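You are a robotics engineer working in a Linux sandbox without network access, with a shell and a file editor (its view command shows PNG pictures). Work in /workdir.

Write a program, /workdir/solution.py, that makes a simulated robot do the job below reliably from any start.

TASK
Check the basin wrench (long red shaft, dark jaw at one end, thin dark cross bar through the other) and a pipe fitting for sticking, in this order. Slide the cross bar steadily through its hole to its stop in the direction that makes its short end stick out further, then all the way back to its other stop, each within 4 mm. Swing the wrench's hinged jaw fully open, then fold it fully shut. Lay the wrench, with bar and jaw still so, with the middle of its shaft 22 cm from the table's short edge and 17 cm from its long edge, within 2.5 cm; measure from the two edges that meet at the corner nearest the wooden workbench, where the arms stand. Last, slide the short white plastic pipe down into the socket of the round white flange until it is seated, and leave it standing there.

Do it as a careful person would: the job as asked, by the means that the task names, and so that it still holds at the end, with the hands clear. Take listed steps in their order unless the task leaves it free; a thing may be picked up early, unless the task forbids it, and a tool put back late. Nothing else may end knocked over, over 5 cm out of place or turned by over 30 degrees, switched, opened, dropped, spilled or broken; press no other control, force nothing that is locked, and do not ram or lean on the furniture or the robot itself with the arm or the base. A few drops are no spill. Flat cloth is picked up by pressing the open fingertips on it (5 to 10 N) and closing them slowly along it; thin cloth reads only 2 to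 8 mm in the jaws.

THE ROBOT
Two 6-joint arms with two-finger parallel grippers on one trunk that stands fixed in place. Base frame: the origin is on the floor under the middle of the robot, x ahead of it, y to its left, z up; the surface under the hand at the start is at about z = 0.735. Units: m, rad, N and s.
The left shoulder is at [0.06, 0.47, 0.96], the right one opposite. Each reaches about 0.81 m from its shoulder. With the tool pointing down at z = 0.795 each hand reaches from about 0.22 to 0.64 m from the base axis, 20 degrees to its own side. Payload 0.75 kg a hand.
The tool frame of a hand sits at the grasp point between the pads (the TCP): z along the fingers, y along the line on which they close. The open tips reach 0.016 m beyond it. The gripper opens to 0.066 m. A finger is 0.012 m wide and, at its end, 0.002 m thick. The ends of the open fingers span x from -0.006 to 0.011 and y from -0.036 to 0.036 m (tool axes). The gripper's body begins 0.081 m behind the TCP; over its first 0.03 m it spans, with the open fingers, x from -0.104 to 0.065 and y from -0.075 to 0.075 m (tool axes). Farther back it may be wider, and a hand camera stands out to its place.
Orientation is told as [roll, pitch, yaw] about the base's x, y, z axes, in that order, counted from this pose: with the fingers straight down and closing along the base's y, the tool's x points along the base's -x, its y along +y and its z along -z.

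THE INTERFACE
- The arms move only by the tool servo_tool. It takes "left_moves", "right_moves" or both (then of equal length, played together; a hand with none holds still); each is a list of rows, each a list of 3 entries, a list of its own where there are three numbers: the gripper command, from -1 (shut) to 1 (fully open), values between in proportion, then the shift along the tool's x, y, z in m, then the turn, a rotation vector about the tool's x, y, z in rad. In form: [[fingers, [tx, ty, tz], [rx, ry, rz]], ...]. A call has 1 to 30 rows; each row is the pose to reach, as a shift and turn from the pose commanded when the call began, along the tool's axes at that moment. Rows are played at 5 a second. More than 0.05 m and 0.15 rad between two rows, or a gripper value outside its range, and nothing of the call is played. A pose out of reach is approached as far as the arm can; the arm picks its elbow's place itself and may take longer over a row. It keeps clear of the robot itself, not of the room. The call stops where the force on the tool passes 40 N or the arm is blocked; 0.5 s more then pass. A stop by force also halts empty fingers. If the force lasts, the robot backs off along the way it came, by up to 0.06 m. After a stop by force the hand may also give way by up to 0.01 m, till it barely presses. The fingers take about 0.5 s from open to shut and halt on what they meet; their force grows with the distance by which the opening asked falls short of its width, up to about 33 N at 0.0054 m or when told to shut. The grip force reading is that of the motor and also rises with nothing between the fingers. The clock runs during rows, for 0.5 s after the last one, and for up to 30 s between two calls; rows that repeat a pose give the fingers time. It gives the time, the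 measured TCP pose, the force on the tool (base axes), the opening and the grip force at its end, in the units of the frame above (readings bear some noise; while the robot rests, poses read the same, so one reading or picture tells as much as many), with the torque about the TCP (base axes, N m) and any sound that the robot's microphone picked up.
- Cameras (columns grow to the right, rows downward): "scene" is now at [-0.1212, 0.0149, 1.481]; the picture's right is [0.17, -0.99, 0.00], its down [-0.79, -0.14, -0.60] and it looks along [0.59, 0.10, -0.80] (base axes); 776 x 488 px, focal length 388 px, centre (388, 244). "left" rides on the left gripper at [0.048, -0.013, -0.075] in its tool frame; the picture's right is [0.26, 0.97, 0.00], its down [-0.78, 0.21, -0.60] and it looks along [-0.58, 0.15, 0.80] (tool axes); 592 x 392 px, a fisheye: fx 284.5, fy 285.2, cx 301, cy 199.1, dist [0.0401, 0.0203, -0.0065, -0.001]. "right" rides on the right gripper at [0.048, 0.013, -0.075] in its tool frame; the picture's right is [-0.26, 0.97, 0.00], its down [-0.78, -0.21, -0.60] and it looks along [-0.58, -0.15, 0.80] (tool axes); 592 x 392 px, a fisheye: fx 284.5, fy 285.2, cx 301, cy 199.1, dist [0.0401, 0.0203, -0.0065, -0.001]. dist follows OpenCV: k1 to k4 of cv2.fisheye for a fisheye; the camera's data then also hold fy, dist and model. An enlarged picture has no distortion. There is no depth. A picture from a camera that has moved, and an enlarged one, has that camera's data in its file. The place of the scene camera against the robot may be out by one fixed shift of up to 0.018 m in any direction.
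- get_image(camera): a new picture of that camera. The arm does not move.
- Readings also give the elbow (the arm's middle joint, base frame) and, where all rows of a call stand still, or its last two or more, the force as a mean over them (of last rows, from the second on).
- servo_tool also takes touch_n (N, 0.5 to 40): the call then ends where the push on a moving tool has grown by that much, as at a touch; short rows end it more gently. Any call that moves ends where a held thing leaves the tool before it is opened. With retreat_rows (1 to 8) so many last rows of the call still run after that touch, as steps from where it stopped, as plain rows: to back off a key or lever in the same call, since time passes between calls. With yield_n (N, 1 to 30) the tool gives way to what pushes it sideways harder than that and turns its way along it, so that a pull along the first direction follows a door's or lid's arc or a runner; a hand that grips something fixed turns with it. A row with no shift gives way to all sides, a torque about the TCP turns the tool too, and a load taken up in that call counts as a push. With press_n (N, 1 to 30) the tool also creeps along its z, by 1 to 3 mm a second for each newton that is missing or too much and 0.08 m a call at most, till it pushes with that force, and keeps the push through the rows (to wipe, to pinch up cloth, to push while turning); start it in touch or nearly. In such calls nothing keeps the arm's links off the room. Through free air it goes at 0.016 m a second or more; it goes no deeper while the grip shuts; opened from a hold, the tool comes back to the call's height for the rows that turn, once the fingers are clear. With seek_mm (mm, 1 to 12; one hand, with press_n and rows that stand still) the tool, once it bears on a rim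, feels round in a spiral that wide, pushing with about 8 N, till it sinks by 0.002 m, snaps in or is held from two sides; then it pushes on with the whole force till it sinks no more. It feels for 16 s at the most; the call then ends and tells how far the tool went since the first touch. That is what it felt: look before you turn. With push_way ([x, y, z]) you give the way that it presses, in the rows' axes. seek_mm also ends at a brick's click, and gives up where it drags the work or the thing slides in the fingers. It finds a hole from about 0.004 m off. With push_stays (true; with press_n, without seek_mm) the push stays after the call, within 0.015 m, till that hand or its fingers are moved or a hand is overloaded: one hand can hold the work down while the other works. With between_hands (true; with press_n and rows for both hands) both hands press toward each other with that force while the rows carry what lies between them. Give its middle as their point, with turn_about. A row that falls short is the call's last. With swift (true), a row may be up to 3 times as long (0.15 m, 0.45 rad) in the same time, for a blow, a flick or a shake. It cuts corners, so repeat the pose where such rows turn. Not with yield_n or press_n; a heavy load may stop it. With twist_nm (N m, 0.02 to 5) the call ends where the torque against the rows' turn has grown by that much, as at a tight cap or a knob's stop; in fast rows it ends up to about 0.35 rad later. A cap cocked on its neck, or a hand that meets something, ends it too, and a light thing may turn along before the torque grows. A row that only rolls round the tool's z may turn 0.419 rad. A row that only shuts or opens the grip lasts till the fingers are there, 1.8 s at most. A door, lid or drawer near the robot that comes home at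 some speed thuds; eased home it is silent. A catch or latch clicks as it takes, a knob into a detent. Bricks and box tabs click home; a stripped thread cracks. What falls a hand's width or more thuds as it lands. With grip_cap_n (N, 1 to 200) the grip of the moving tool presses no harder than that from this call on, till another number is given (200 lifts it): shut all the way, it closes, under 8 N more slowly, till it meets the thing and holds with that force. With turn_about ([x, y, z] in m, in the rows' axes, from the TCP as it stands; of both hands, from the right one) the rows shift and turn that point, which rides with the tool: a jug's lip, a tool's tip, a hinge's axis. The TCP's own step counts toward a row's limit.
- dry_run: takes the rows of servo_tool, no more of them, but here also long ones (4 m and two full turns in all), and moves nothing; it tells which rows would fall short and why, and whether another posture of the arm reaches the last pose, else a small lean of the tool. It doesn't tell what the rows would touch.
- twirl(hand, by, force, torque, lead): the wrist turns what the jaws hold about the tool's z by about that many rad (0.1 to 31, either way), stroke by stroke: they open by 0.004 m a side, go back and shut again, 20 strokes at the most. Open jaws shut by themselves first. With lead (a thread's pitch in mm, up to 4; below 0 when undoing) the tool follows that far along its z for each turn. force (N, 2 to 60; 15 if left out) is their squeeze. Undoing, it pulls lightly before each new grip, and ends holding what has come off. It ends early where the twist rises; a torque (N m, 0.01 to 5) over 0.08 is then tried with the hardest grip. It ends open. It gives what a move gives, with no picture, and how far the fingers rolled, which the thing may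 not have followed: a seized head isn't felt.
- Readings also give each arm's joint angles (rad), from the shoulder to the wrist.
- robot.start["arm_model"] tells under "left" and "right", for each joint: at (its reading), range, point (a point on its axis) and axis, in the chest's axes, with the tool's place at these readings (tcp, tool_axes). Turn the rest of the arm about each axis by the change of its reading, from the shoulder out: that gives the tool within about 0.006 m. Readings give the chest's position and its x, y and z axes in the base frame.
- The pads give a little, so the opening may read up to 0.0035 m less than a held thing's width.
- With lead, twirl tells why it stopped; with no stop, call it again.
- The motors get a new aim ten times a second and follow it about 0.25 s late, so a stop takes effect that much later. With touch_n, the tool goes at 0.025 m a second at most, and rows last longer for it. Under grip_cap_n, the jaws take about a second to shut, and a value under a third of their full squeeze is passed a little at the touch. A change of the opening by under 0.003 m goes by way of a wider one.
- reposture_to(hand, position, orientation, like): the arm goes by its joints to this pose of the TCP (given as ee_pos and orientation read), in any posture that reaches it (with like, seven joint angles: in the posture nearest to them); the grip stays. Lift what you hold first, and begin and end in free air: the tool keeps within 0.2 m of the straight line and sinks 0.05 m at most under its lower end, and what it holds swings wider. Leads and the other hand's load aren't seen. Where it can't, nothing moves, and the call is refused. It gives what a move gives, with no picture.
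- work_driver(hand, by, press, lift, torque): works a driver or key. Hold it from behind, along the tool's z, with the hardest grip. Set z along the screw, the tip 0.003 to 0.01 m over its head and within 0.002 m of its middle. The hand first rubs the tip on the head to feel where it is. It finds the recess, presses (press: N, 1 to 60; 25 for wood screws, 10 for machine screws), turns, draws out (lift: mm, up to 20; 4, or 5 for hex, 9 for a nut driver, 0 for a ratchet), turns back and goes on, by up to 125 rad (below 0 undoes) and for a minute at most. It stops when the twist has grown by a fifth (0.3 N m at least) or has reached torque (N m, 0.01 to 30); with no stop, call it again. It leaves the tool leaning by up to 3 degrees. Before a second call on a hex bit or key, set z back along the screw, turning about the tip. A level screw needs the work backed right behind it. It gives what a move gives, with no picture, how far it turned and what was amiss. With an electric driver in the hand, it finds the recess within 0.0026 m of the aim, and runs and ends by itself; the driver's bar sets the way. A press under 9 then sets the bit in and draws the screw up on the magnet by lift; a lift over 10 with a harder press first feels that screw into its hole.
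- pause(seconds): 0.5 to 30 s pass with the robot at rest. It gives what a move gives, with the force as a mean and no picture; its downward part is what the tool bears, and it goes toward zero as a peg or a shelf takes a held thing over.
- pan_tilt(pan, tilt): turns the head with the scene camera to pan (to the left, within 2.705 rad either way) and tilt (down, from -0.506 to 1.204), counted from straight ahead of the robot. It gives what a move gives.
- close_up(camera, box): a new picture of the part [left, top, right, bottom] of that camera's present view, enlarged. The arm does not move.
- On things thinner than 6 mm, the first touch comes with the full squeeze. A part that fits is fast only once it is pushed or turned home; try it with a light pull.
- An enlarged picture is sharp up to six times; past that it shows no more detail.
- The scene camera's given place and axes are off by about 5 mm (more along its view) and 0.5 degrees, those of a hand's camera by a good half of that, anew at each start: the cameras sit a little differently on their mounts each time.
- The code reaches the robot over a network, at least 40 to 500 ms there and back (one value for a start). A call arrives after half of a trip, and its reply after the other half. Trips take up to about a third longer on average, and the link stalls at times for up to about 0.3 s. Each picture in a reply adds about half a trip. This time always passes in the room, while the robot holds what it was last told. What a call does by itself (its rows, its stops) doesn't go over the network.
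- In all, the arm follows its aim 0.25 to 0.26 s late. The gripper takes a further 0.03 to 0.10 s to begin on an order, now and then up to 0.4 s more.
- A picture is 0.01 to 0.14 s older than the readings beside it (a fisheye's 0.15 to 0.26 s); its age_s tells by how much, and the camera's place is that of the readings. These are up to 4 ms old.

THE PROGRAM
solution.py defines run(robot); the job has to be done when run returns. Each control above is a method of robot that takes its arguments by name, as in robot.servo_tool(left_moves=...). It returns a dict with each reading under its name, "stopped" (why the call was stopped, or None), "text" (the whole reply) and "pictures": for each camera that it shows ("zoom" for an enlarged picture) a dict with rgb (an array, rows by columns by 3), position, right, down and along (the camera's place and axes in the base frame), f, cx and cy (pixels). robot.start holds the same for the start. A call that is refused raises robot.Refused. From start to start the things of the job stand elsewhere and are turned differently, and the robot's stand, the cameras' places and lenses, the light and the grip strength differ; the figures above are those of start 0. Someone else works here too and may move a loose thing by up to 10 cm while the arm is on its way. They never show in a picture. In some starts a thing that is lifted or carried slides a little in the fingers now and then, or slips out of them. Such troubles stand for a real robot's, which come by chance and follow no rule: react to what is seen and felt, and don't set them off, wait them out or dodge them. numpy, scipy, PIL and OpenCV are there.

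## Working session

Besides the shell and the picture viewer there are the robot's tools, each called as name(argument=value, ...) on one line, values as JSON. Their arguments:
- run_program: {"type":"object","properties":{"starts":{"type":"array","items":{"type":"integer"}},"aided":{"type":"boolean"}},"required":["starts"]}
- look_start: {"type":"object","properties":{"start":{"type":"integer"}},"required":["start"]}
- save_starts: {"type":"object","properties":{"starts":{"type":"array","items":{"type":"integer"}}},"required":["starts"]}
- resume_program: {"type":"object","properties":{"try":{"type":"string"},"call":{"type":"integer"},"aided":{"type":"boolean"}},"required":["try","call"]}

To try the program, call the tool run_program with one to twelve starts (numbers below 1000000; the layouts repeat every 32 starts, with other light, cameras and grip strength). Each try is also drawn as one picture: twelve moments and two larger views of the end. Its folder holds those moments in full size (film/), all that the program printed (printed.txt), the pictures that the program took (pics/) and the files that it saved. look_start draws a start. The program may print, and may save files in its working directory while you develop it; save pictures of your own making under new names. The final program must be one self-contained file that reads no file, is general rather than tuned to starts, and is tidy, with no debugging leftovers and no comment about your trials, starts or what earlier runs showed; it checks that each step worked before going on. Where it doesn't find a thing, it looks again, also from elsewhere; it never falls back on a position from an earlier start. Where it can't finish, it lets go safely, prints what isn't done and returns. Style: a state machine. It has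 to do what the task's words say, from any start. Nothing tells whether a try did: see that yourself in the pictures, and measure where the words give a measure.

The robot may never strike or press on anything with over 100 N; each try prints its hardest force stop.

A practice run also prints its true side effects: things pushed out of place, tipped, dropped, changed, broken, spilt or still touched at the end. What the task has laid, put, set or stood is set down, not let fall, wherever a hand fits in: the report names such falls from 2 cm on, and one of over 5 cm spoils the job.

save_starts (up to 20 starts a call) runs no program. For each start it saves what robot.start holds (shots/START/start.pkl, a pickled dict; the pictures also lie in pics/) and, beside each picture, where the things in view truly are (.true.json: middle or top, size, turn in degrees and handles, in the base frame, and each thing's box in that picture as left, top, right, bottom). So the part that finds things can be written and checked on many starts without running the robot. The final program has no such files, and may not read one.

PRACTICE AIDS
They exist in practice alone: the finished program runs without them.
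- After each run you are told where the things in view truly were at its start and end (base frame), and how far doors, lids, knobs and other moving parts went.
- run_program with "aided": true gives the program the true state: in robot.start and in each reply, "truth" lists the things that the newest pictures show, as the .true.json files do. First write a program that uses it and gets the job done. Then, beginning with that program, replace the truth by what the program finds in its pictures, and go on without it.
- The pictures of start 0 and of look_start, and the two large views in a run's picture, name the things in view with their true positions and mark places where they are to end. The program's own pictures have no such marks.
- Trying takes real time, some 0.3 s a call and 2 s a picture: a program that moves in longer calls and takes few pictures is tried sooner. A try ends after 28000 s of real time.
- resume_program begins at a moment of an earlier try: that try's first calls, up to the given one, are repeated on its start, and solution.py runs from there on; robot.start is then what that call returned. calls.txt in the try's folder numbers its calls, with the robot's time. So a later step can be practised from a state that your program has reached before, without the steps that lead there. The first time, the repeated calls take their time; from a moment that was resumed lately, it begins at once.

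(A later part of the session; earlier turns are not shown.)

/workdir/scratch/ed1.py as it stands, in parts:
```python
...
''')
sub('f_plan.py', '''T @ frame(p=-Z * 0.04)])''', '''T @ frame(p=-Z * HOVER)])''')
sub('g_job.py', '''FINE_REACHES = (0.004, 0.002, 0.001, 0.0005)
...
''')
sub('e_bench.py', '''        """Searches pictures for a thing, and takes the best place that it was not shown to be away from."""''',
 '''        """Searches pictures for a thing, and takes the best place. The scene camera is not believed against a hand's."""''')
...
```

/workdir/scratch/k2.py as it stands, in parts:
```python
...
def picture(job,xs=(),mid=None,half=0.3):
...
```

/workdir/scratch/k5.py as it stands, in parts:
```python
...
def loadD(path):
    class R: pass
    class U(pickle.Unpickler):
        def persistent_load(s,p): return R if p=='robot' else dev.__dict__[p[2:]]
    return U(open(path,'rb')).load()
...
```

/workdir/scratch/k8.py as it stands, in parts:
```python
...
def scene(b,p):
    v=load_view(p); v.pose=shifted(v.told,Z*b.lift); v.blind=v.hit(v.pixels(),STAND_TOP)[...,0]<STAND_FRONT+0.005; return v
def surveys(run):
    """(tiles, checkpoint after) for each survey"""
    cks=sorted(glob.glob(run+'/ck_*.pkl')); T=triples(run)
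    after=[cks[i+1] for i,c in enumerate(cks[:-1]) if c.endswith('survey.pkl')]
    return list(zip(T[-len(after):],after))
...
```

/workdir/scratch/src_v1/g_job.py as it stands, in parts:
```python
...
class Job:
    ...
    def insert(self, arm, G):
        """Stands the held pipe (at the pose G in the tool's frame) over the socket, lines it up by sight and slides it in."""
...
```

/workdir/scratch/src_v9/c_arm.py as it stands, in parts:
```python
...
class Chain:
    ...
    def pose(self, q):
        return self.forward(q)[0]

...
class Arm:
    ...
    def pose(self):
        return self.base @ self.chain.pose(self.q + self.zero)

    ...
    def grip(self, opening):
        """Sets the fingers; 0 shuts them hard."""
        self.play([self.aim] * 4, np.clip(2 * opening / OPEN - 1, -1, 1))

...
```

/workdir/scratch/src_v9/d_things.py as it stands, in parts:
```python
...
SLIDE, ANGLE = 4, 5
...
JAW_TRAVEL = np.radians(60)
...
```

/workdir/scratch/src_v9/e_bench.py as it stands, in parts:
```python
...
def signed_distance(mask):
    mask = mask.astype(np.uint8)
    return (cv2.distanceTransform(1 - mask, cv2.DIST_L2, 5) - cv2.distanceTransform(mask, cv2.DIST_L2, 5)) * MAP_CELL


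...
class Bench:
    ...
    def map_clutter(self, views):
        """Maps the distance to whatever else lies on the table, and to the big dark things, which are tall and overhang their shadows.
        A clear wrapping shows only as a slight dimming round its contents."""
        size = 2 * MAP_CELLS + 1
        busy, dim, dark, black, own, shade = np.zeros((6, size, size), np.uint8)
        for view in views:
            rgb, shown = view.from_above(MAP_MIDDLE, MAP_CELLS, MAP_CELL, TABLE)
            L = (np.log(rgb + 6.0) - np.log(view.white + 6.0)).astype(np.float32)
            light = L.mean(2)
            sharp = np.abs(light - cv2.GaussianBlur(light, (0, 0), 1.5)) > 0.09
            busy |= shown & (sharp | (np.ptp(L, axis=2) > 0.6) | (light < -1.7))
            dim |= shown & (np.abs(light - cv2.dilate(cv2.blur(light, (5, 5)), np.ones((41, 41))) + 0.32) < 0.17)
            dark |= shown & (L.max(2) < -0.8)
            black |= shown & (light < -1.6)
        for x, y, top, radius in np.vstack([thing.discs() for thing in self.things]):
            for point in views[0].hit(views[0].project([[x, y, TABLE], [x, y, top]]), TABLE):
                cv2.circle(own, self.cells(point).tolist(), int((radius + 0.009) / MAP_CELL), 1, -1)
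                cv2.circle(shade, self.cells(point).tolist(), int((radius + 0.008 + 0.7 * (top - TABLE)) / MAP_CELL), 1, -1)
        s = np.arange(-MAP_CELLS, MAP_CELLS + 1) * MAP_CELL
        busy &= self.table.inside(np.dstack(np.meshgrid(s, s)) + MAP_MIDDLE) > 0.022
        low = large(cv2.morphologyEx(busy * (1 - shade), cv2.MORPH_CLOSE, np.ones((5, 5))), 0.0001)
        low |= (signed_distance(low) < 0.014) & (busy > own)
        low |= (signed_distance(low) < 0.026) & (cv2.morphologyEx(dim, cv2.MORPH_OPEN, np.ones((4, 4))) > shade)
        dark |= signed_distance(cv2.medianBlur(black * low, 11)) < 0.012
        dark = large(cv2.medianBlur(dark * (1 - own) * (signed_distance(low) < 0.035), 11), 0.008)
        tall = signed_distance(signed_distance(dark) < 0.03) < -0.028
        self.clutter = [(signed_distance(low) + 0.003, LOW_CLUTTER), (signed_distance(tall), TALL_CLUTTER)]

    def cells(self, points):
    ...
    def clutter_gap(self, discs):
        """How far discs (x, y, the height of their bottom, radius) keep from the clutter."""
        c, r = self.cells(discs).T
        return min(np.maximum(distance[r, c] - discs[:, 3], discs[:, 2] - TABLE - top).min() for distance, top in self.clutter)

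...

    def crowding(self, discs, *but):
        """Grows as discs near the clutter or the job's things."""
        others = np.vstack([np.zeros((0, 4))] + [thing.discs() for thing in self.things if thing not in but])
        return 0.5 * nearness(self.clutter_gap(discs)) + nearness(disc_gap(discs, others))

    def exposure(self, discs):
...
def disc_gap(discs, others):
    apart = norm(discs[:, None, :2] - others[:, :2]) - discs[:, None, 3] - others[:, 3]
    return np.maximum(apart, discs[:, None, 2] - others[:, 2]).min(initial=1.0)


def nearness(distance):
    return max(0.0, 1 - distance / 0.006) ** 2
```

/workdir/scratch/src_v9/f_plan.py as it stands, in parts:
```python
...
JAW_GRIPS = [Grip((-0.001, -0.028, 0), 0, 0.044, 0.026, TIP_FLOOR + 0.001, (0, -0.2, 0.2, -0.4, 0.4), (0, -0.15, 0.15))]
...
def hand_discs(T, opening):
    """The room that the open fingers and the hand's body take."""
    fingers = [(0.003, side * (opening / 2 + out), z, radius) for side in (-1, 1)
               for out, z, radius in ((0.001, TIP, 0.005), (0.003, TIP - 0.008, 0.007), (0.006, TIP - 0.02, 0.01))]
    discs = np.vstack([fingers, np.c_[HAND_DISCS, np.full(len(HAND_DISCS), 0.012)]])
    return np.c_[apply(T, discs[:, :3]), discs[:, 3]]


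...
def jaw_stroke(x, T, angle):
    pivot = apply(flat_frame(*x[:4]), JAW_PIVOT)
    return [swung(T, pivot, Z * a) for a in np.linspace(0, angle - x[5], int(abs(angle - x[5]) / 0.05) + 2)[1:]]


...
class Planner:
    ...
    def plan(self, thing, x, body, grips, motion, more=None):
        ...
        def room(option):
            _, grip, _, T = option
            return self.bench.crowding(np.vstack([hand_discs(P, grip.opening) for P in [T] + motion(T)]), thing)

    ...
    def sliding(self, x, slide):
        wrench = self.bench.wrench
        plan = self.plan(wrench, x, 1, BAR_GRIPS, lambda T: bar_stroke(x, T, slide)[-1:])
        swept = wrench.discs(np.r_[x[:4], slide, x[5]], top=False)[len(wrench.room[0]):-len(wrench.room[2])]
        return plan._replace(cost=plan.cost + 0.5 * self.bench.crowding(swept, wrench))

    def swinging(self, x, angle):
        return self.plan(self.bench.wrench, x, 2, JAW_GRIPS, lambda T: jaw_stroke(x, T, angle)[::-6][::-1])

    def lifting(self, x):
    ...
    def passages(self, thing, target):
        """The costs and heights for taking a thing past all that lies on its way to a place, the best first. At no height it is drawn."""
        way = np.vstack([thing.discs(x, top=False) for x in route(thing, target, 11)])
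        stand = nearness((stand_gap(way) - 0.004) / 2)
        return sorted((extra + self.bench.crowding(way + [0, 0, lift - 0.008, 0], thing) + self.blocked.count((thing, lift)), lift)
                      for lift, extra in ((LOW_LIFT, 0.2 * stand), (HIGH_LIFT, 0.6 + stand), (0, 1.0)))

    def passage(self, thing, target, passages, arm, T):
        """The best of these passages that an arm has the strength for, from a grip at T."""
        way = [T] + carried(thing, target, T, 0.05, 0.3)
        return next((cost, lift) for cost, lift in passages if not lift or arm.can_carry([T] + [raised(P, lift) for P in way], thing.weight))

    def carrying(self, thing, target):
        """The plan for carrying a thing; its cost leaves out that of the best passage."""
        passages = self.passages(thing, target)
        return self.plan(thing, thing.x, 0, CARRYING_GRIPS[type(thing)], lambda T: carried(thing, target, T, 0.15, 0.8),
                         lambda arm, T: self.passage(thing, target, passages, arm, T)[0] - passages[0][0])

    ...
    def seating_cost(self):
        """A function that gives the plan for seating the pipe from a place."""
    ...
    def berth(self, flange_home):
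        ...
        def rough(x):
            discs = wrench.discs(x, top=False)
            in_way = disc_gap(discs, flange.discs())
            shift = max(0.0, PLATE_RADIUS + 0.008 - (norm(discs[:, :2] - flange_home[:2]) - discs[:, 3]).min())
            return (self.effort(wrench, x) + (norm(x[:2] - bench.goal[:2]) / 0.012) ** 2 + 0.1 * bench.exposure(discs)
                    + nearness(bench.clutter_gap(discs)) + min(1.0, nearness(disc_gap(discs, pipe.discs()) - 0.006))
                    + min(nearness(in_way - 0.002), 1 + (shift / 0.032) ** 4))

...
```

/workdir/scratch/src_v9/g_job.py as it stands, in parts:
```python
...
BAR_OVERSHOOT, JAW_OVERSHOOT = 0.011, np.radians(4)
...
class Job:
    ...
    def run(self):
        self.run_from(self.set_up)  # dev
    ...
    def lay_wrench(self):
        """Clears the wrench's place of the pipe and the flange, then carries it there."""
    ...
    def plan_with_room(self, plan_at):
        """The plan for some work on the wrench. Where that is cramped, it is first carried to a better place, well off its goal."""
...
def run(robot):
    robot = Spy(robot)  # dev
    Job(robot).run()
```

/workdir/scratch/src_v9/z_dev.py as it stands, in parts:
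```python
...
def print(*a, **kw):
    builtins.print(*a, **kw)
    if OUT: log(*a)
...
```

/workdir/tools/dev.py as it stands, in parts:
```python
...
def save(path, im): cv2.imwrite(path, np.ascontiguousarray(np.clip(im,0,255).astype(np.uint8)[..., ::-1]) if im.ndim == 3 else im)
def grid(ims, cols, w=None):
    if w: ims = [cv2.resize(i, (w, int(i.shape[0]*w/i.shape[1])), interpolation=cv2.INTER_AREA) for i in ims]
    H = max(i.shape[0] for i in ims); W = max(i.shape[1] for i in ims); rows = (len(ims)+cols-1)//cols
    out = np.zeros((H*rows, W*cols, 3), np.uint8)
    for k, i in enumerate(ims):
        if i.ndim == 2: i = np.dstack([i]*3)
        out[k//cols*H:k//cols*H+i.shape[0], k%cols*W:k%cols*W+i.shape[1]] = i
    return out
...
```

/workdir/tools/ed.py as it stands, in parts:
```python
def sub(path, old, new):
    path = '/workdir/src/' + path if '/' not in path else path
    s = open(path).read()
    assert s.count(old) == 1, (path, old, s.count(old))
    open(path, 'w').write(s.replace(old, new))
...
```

View /workdir/scratch/o.png

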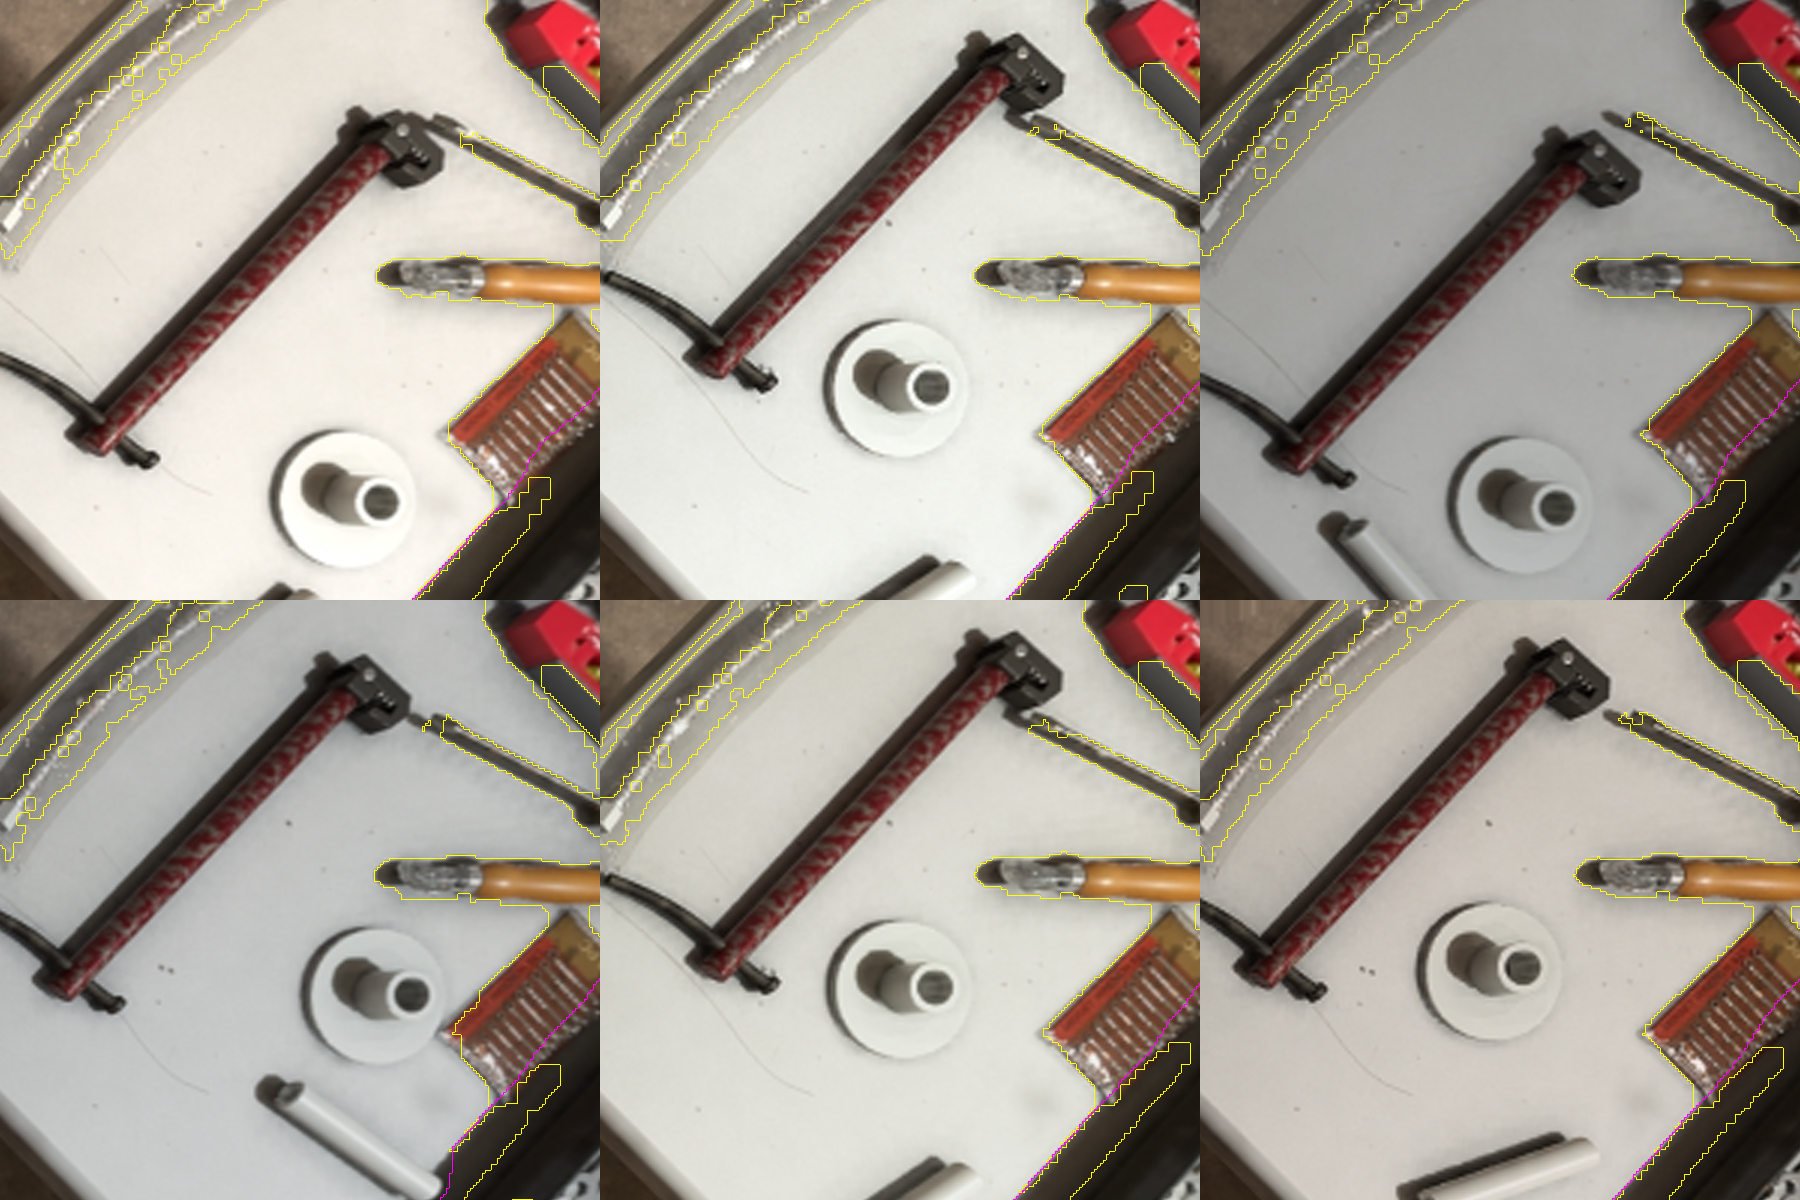

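```bash
cd /workdir && python3 - <<'E'
import sys; sys.path.insert(0,'tools')
from ed import *
sub('e_bench.py','''        A clear wrapping shows only as a slight dimming round its contents."""''','''        A clear wrapping shows only as a slight dimming round its contents. What reaches up to one of the job's things may go on behind it."""''')
sub('e_bench.py','''        tall = signed_distance(signed_distance(dark) < 0.03) < -0.028
''','''        tall = signed_distance(signed_distance(dark) < 0.03) < -0.028
        low |= (signed_distance(low) < 0.016) & (own > 0)
''')
sub('e_bench.py','''    def crowding(self, discs, *but):
        """Grows as discs near the clutter or the job's things."""
        others = np.vstack([np.zeros((0, 4))] + [thing.discs() for thing in self.things if thing not in but])
        return 0.5 * nearness(self.clutter_gap(discs)) + nearness(disc_gap(discs, others))
''','''    def crowding(self, discs, *but, leeway=0.0):
        """Grows as discs near the clutter or the job's things."""
        others = np.vstack([np.zeros((0, 4))] + [thing.discs() for thing in self.things if thing not in but])
        return 0.5 * nearness(self.clutter_gap(discs) - leeway) + nearness(disc_gap(discs, others))
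''')
sub('f_plan.py','''for P in [T] + motion(T)]), thing)''','''for P in [T] + motion(T)]), thing, leeway=0.003)''')
sub('f_plan.py','''        return plan._replace(cost=plan.cost + 0.5 * self.bench.crowding(swept, wrench))

    def swinging(self, x, angle):
        return self.plan(self.bench.wrench, x, 2, JAW_GRIPS, lambda T: jaw_stroke(x, T, angle)[::-6][::-1])
''','''        return plan._replace(cost=plan.cost + 0.5 * self.bench.crowding(swept, wrench) + self.jostling(x, [x[ANGLE]]))

    def swinging(self, x, angle):
        plan = self.plan(self.bench.wrench, x, 2, JAW_GRIPS, lambda T: jaw_stroke(x, T, angle)[::-6][::-1])
        return plan._replace(cost=plan.cost + self.jostling(x, np.linspace(0, angle, 4)))

    def jostling(self, x, angles):
        """Grows as the jaw, at these angles, nears the clutter. The wrench shifts a little while it is worked on."""
        wrench = self.bench.wrench
        discs = np.vstack([wrench.discs(np.r_[x[:ANGLE], angle], top=False)[-len(wrench.room[2]):] for angle in angles])
        return 0.5 * nearness(self.bench.clutter_gap(discs) - 0.01)
''')
sub('f_plan.py','''+ nearness(bench.clutter_gap(discs)) + min''','''+ nearness(bench.clutter_gap(discs) - 0.006) + min''')
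E
cat > scratch/k9.py <<'E'
import sys; sys.path.insert(0,'tools'); sys.path.insert(0,'scratch')
from k8 import *
dev.log=lambda *a: None
def simulate(run):
    S=surveys(run); ps,ck=S[0]; job=loadD(ck)['job']; b=job.bench; p=job.planner; w=job.wrench; p.tried=[]; p.blocked=[]
    tiles=[scene(b,q) for q in ps]; b.map_clutter(tiles); b.whole=tiles[0]; txt=[]; xs=[(w,w.x.copy())]
    def hand_gap(plan,poses): return min(b.clutter_gap(hand_discs(P,plan.grip.opening)) for P in poses)*1000
    def carry(thing,target):
        plan=p.carrying(thing,target); T=thing.pose@plan.hold
        c,lift=p.passage(thing,target,p.passages(thing,target),plan.arm,T)
        txt.append('<%s %.2f%s pass %.2f lift %d d %d,%d,%d>'%(thing.name[0],plan.cost,plan.arm.side[0],c,lift*1000,*((target-thing.x)[:2]*1000),np.degrees(target[3]-thing.x[3])))
        thing.x=np.r_[target[:4],thing.x[4:]]; xs.append((thing,thing.x.copy()))
    job.carry=carry
    for name,f in (('out',lambda x:p.sliding(x,0.041)),('back',lambda x:p.sliding(x,-0.011)),('jaw',lambda x:p.swinging(x,JAW_TRAVEL+JAW_OVERSHOOT))):
        c0=f(w.x).cost; plan=job.plan_with_room(f); txt.append('%s %.2f'%(name,c0)+('' if c0==plan.cost else '->%.2f'%plan.cost))
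        if name=='out': w.x[4]=0.03
        if name=='back': w.x[4]=0
    job.finish=lambda s:None
    B=p.berth
    def berth(h):
        c,x=B(h); txt.append('berth %.2f (%d,%d) y%d gap %d'%(c,*((x[:2]-b.goal[:2])*1000).round(),np.degrees(x[3]),b.clutter_gap(w.discs(x,top=False))*1000)); return c,x
    p.berth=berth
    job.lay_wrench()
    plan=p.seating_cost()(job.pipe.x); txt.append('pipe %.2f'%plan.cost)
    print(run[9:],' '.join(txt),flush=True)
    return picture(job,xs,mid=b.goal[:2]+[0.03,0.03],half=0.22)
if __name__=='__main__':
    ims=[simulate(glob.glob(f'runs/{a}')[0]) for a in sys.argv[2:]]
    save(sys.argv[1],grid(ims,4,480))
E
(python3 scratch/k9.py scratch/o.png 054_start219 054_start216 054_start212 055_start223 046_start88 048_start98 057_start241 054_start200 054_start207 054_start213 054_start214 054_start215 > scratch/a.txt 2>&1 &
python3 scratch/k9.py scratch/a.png 054_start217 054_start218 054_start220 054_start221 055_start222 055_start224 055_start225 055_start226 055_start227 055_start228 055_start229 055_start230 > scratch/b.txt 2>&1; wait); cat scratch/a.txt scratch/b.txt
```

```text
start219 out 0.24 back 0.29 <b 1.03l pass 1.00 lift 0 d -20,20,11> jaw 4.19->0.00 berth 0.67 (0,0) y57 gap 20 <b 0.36l pass 0.00 lift 18 d 16,-73,0> pipe 1.82
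start216 <b 0.00l pass 0.54 lift 18 d -20,0,11> out 5.64->0.45 back 0.19 jaw 0.06 berth 1.93 (0,4) y57 gap 23 <f 0.42l pass 0.00 lift 18 d 35,16,0> <b 0.34l pass 0.00 lift 18 d 3,-98,0> pipe 1.77
start212 <b 1.06l pass 1.03 lift 0 d -20,59,11> out 7.79->0.24 back 0.50 jaw 0.44 berth 1.61 (0,-4) y11 gap 9 <b 0.32l pass 0.60 lift 46 d 17,-103,-45> pipe 0.51
start223 out 0.67 back 0.66 <b 0.00l pass 0.00 lift 18 d 0,0,11> jaw 2.47->0.00 berth 0.66 (0,0) y57 gap 19 <b 0.31l pass 0.00 lift 18 d 17,-88,0> pipe 1.30
start88 <b 0.00l pass 0.60 lift 46 d -20,0,11> out 5.64->0.31 back 0.19 jaw 0.04 berth 1.87 (0,0) y58 gap 21 <f 0.46l pass 0.00 lift 18 d 20,-4,0> <b 0.36l pass 0.00 lift 18 d 2,-102,0> pipe 1.53
start98 <b 0.00l pass 0.60 lift 46 d 120,139,22> out 3.05->1.07 back 0.82 jaw 0.00 berth 2.73 (0,4) y69 gap 40 <f 0.19l pass 0.00 lift 18 d 28,-4,0> <b 0.11l pass 0.60 lift 46 d -102,-233,0> pipe 0.89
start241 out 0.00 back 0.10 jaw 0.09 berth 3.28 (0,12) y46 gap 7 <f 0.48l pass 0.00 lift 18 d 12,-20,0> <b 0.45l pass 0.00 lift 18 d 57,-7,0> pipe 0.85
start200 out 0.00 back 0.01 jaw 0.12 <b 1.01l pass 1.00 lift 0 d 20,40,11> berth 1.00 (-4,4) y57 gap 25 <b 1.88l pass 0.00 lift 18 d 2,-70,0> pipe 4.50
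start207 <b 0.00l pass 0.02 lift 18 d 39,20,0> out 6.11->0.17 back 0.11 jaw 0.09 berth 1.64 (-4,0) y104 gap 26 <b 0.16l pass 0.60 lift 46 d 18,-99,57> pipe 0.50
start213 out 1.13 <b 0.00l pass 0.60 lift 46 d 39,80,11> back 2.25->0.15 jaw 0.51 berth 2.50 (-4,0) y58 gap 20 <w 0.10r pass 0.00 lift 18 d 39,-60,22> <b 0.62l pass 0.60 lift 46 d -18,-123,0> pipe 0.48
start214 out 0.11 back 1.45 jaw 0.00 berth 2.48 (4,0) y114 gap 20 <f 0.22r pass 0.00 lift 18 d -24,-8,0> <b 0.16l pass 0.60 lift 46 d 76,-81,68> pipe 3.59
start215 out 0.00 back 1.48 jaw 0.14 berth 1.98 (-4,0) y80 gap 60 <b 1.27l pass 1.01 lift 0 d 34,-30,34> pipe 2.03
start217 out 0.14 back 0.14 jaw 1.39 berth 0.82 (-4,4) y57 gap 26 <b 0.23l pass 0.00 lift 18 d 31,-82,11> pipe 1.15
start218 out 2.07 back 1.57 jaw 0.12 berth 7.15 (0,12) y46 gap 7 <w 0.10r pass 0.00 lift 18 d 20,-20,0> <b 3.66l pass 3.96 lift 0 d 32,-15,0> pipe 0.62
start220 out 0.15 back 0.11 jaw 0.15 berth 1.64 (8,8) y2 gap 8 <b 0.08l pass 0.00 lift 18 d 2,-93,0> pipe 1.56
start221 out 0.07 back 0.11 jaw 0.00 berth 2.74 (-4,8) y57 gap 28 <w 0.06r pass 0.00 lift 18 d 80,-40,-11> <b 1.83l pass 0.00 lift 18 d 47,-54,11> pipe 0.47
start222 out 0.10 back 1.76 jaw 0.00 berth 0.89 (0,0) y57 gap 20 <b 0.00l pass 0.60 lift 46 d 22,-27,11> pipe 0.86
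start224 out 1.45 back 2.62 jaw 2.41 berth 9.51 (-8,8) y58 gap 13 <w 0.56r pass 0.00 lift 18 d 20,-20,0> <b 1.25l pass 1.68 lift 0 d 33,0,11> pipe 0.56
start225 <b 0.00l pass 0.60 lift 46 d 20,-19,22> out 2.35->1.03 <b 0.00l pass 0.00 lift 18 d -20,0,0> back 1.84->0.77 jaw 0.53 berth 2.21 (-4,0) y58 gap 14 <f 0.23l pass 0.00 lift 18 d 24,-4,0> <b 0.05l pass 0.60 lift 46 d 21,-66,-11> pipe 0.54
start226 <b 0.00l pass 0.60 lift 46 d 120,140,22> out 4.05->1.01 back 0.47 jaw 0.01 berth 2.79 (-4,0) y69 gap 44 <f 0.18l pass 0.00 lift 18 d 28,0,0> <b 0.03l pass 0.60 lift 46 d -105,-237,0> pipe 0.86
start227 <b 0.00l pass 0.60 lift 46 d -20,-19,11> out 4.04->0.21 back 0.53 jaw 0.14 berth 3.37 (-8,-4) y103 gap 26 <f 0.23l pass 0.00 lift 18 d 32,19,0> <b 0.23l pass 0.00 lift 18 d 15,-100,45> pipe 1.07
start228 <b 0.00l pass 0.60 lift 46 d 60,140,11> out 2.21->0.29 back 0.50 jaw 1.26 berth 1.68 (-4,-4) y57 gap 8 <b 0.00l pass 0.60 lift 46 d -29,-139,0> pipe 0.76
start229 <b 0.00r pass 0.60 lift 46 d 39,-60,11> out 7.17->0.00 back 0.34 jaw 2.78 berth 2.41 (0,-4) y81 gap 9 <w 2.28r pass 0.60 lift 46 d 160,120,11> <b 0.84r pass 0.60 lift 46 d -91,-48,68> pipe 0.84
start230 out 1.34 back 1.34 jaw 0.00 berth 1.77 (-4,4) y69 gap 51 <b 1.80l pass 0.60 lift 46 d 43,-94,22> pipe 1.76
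```

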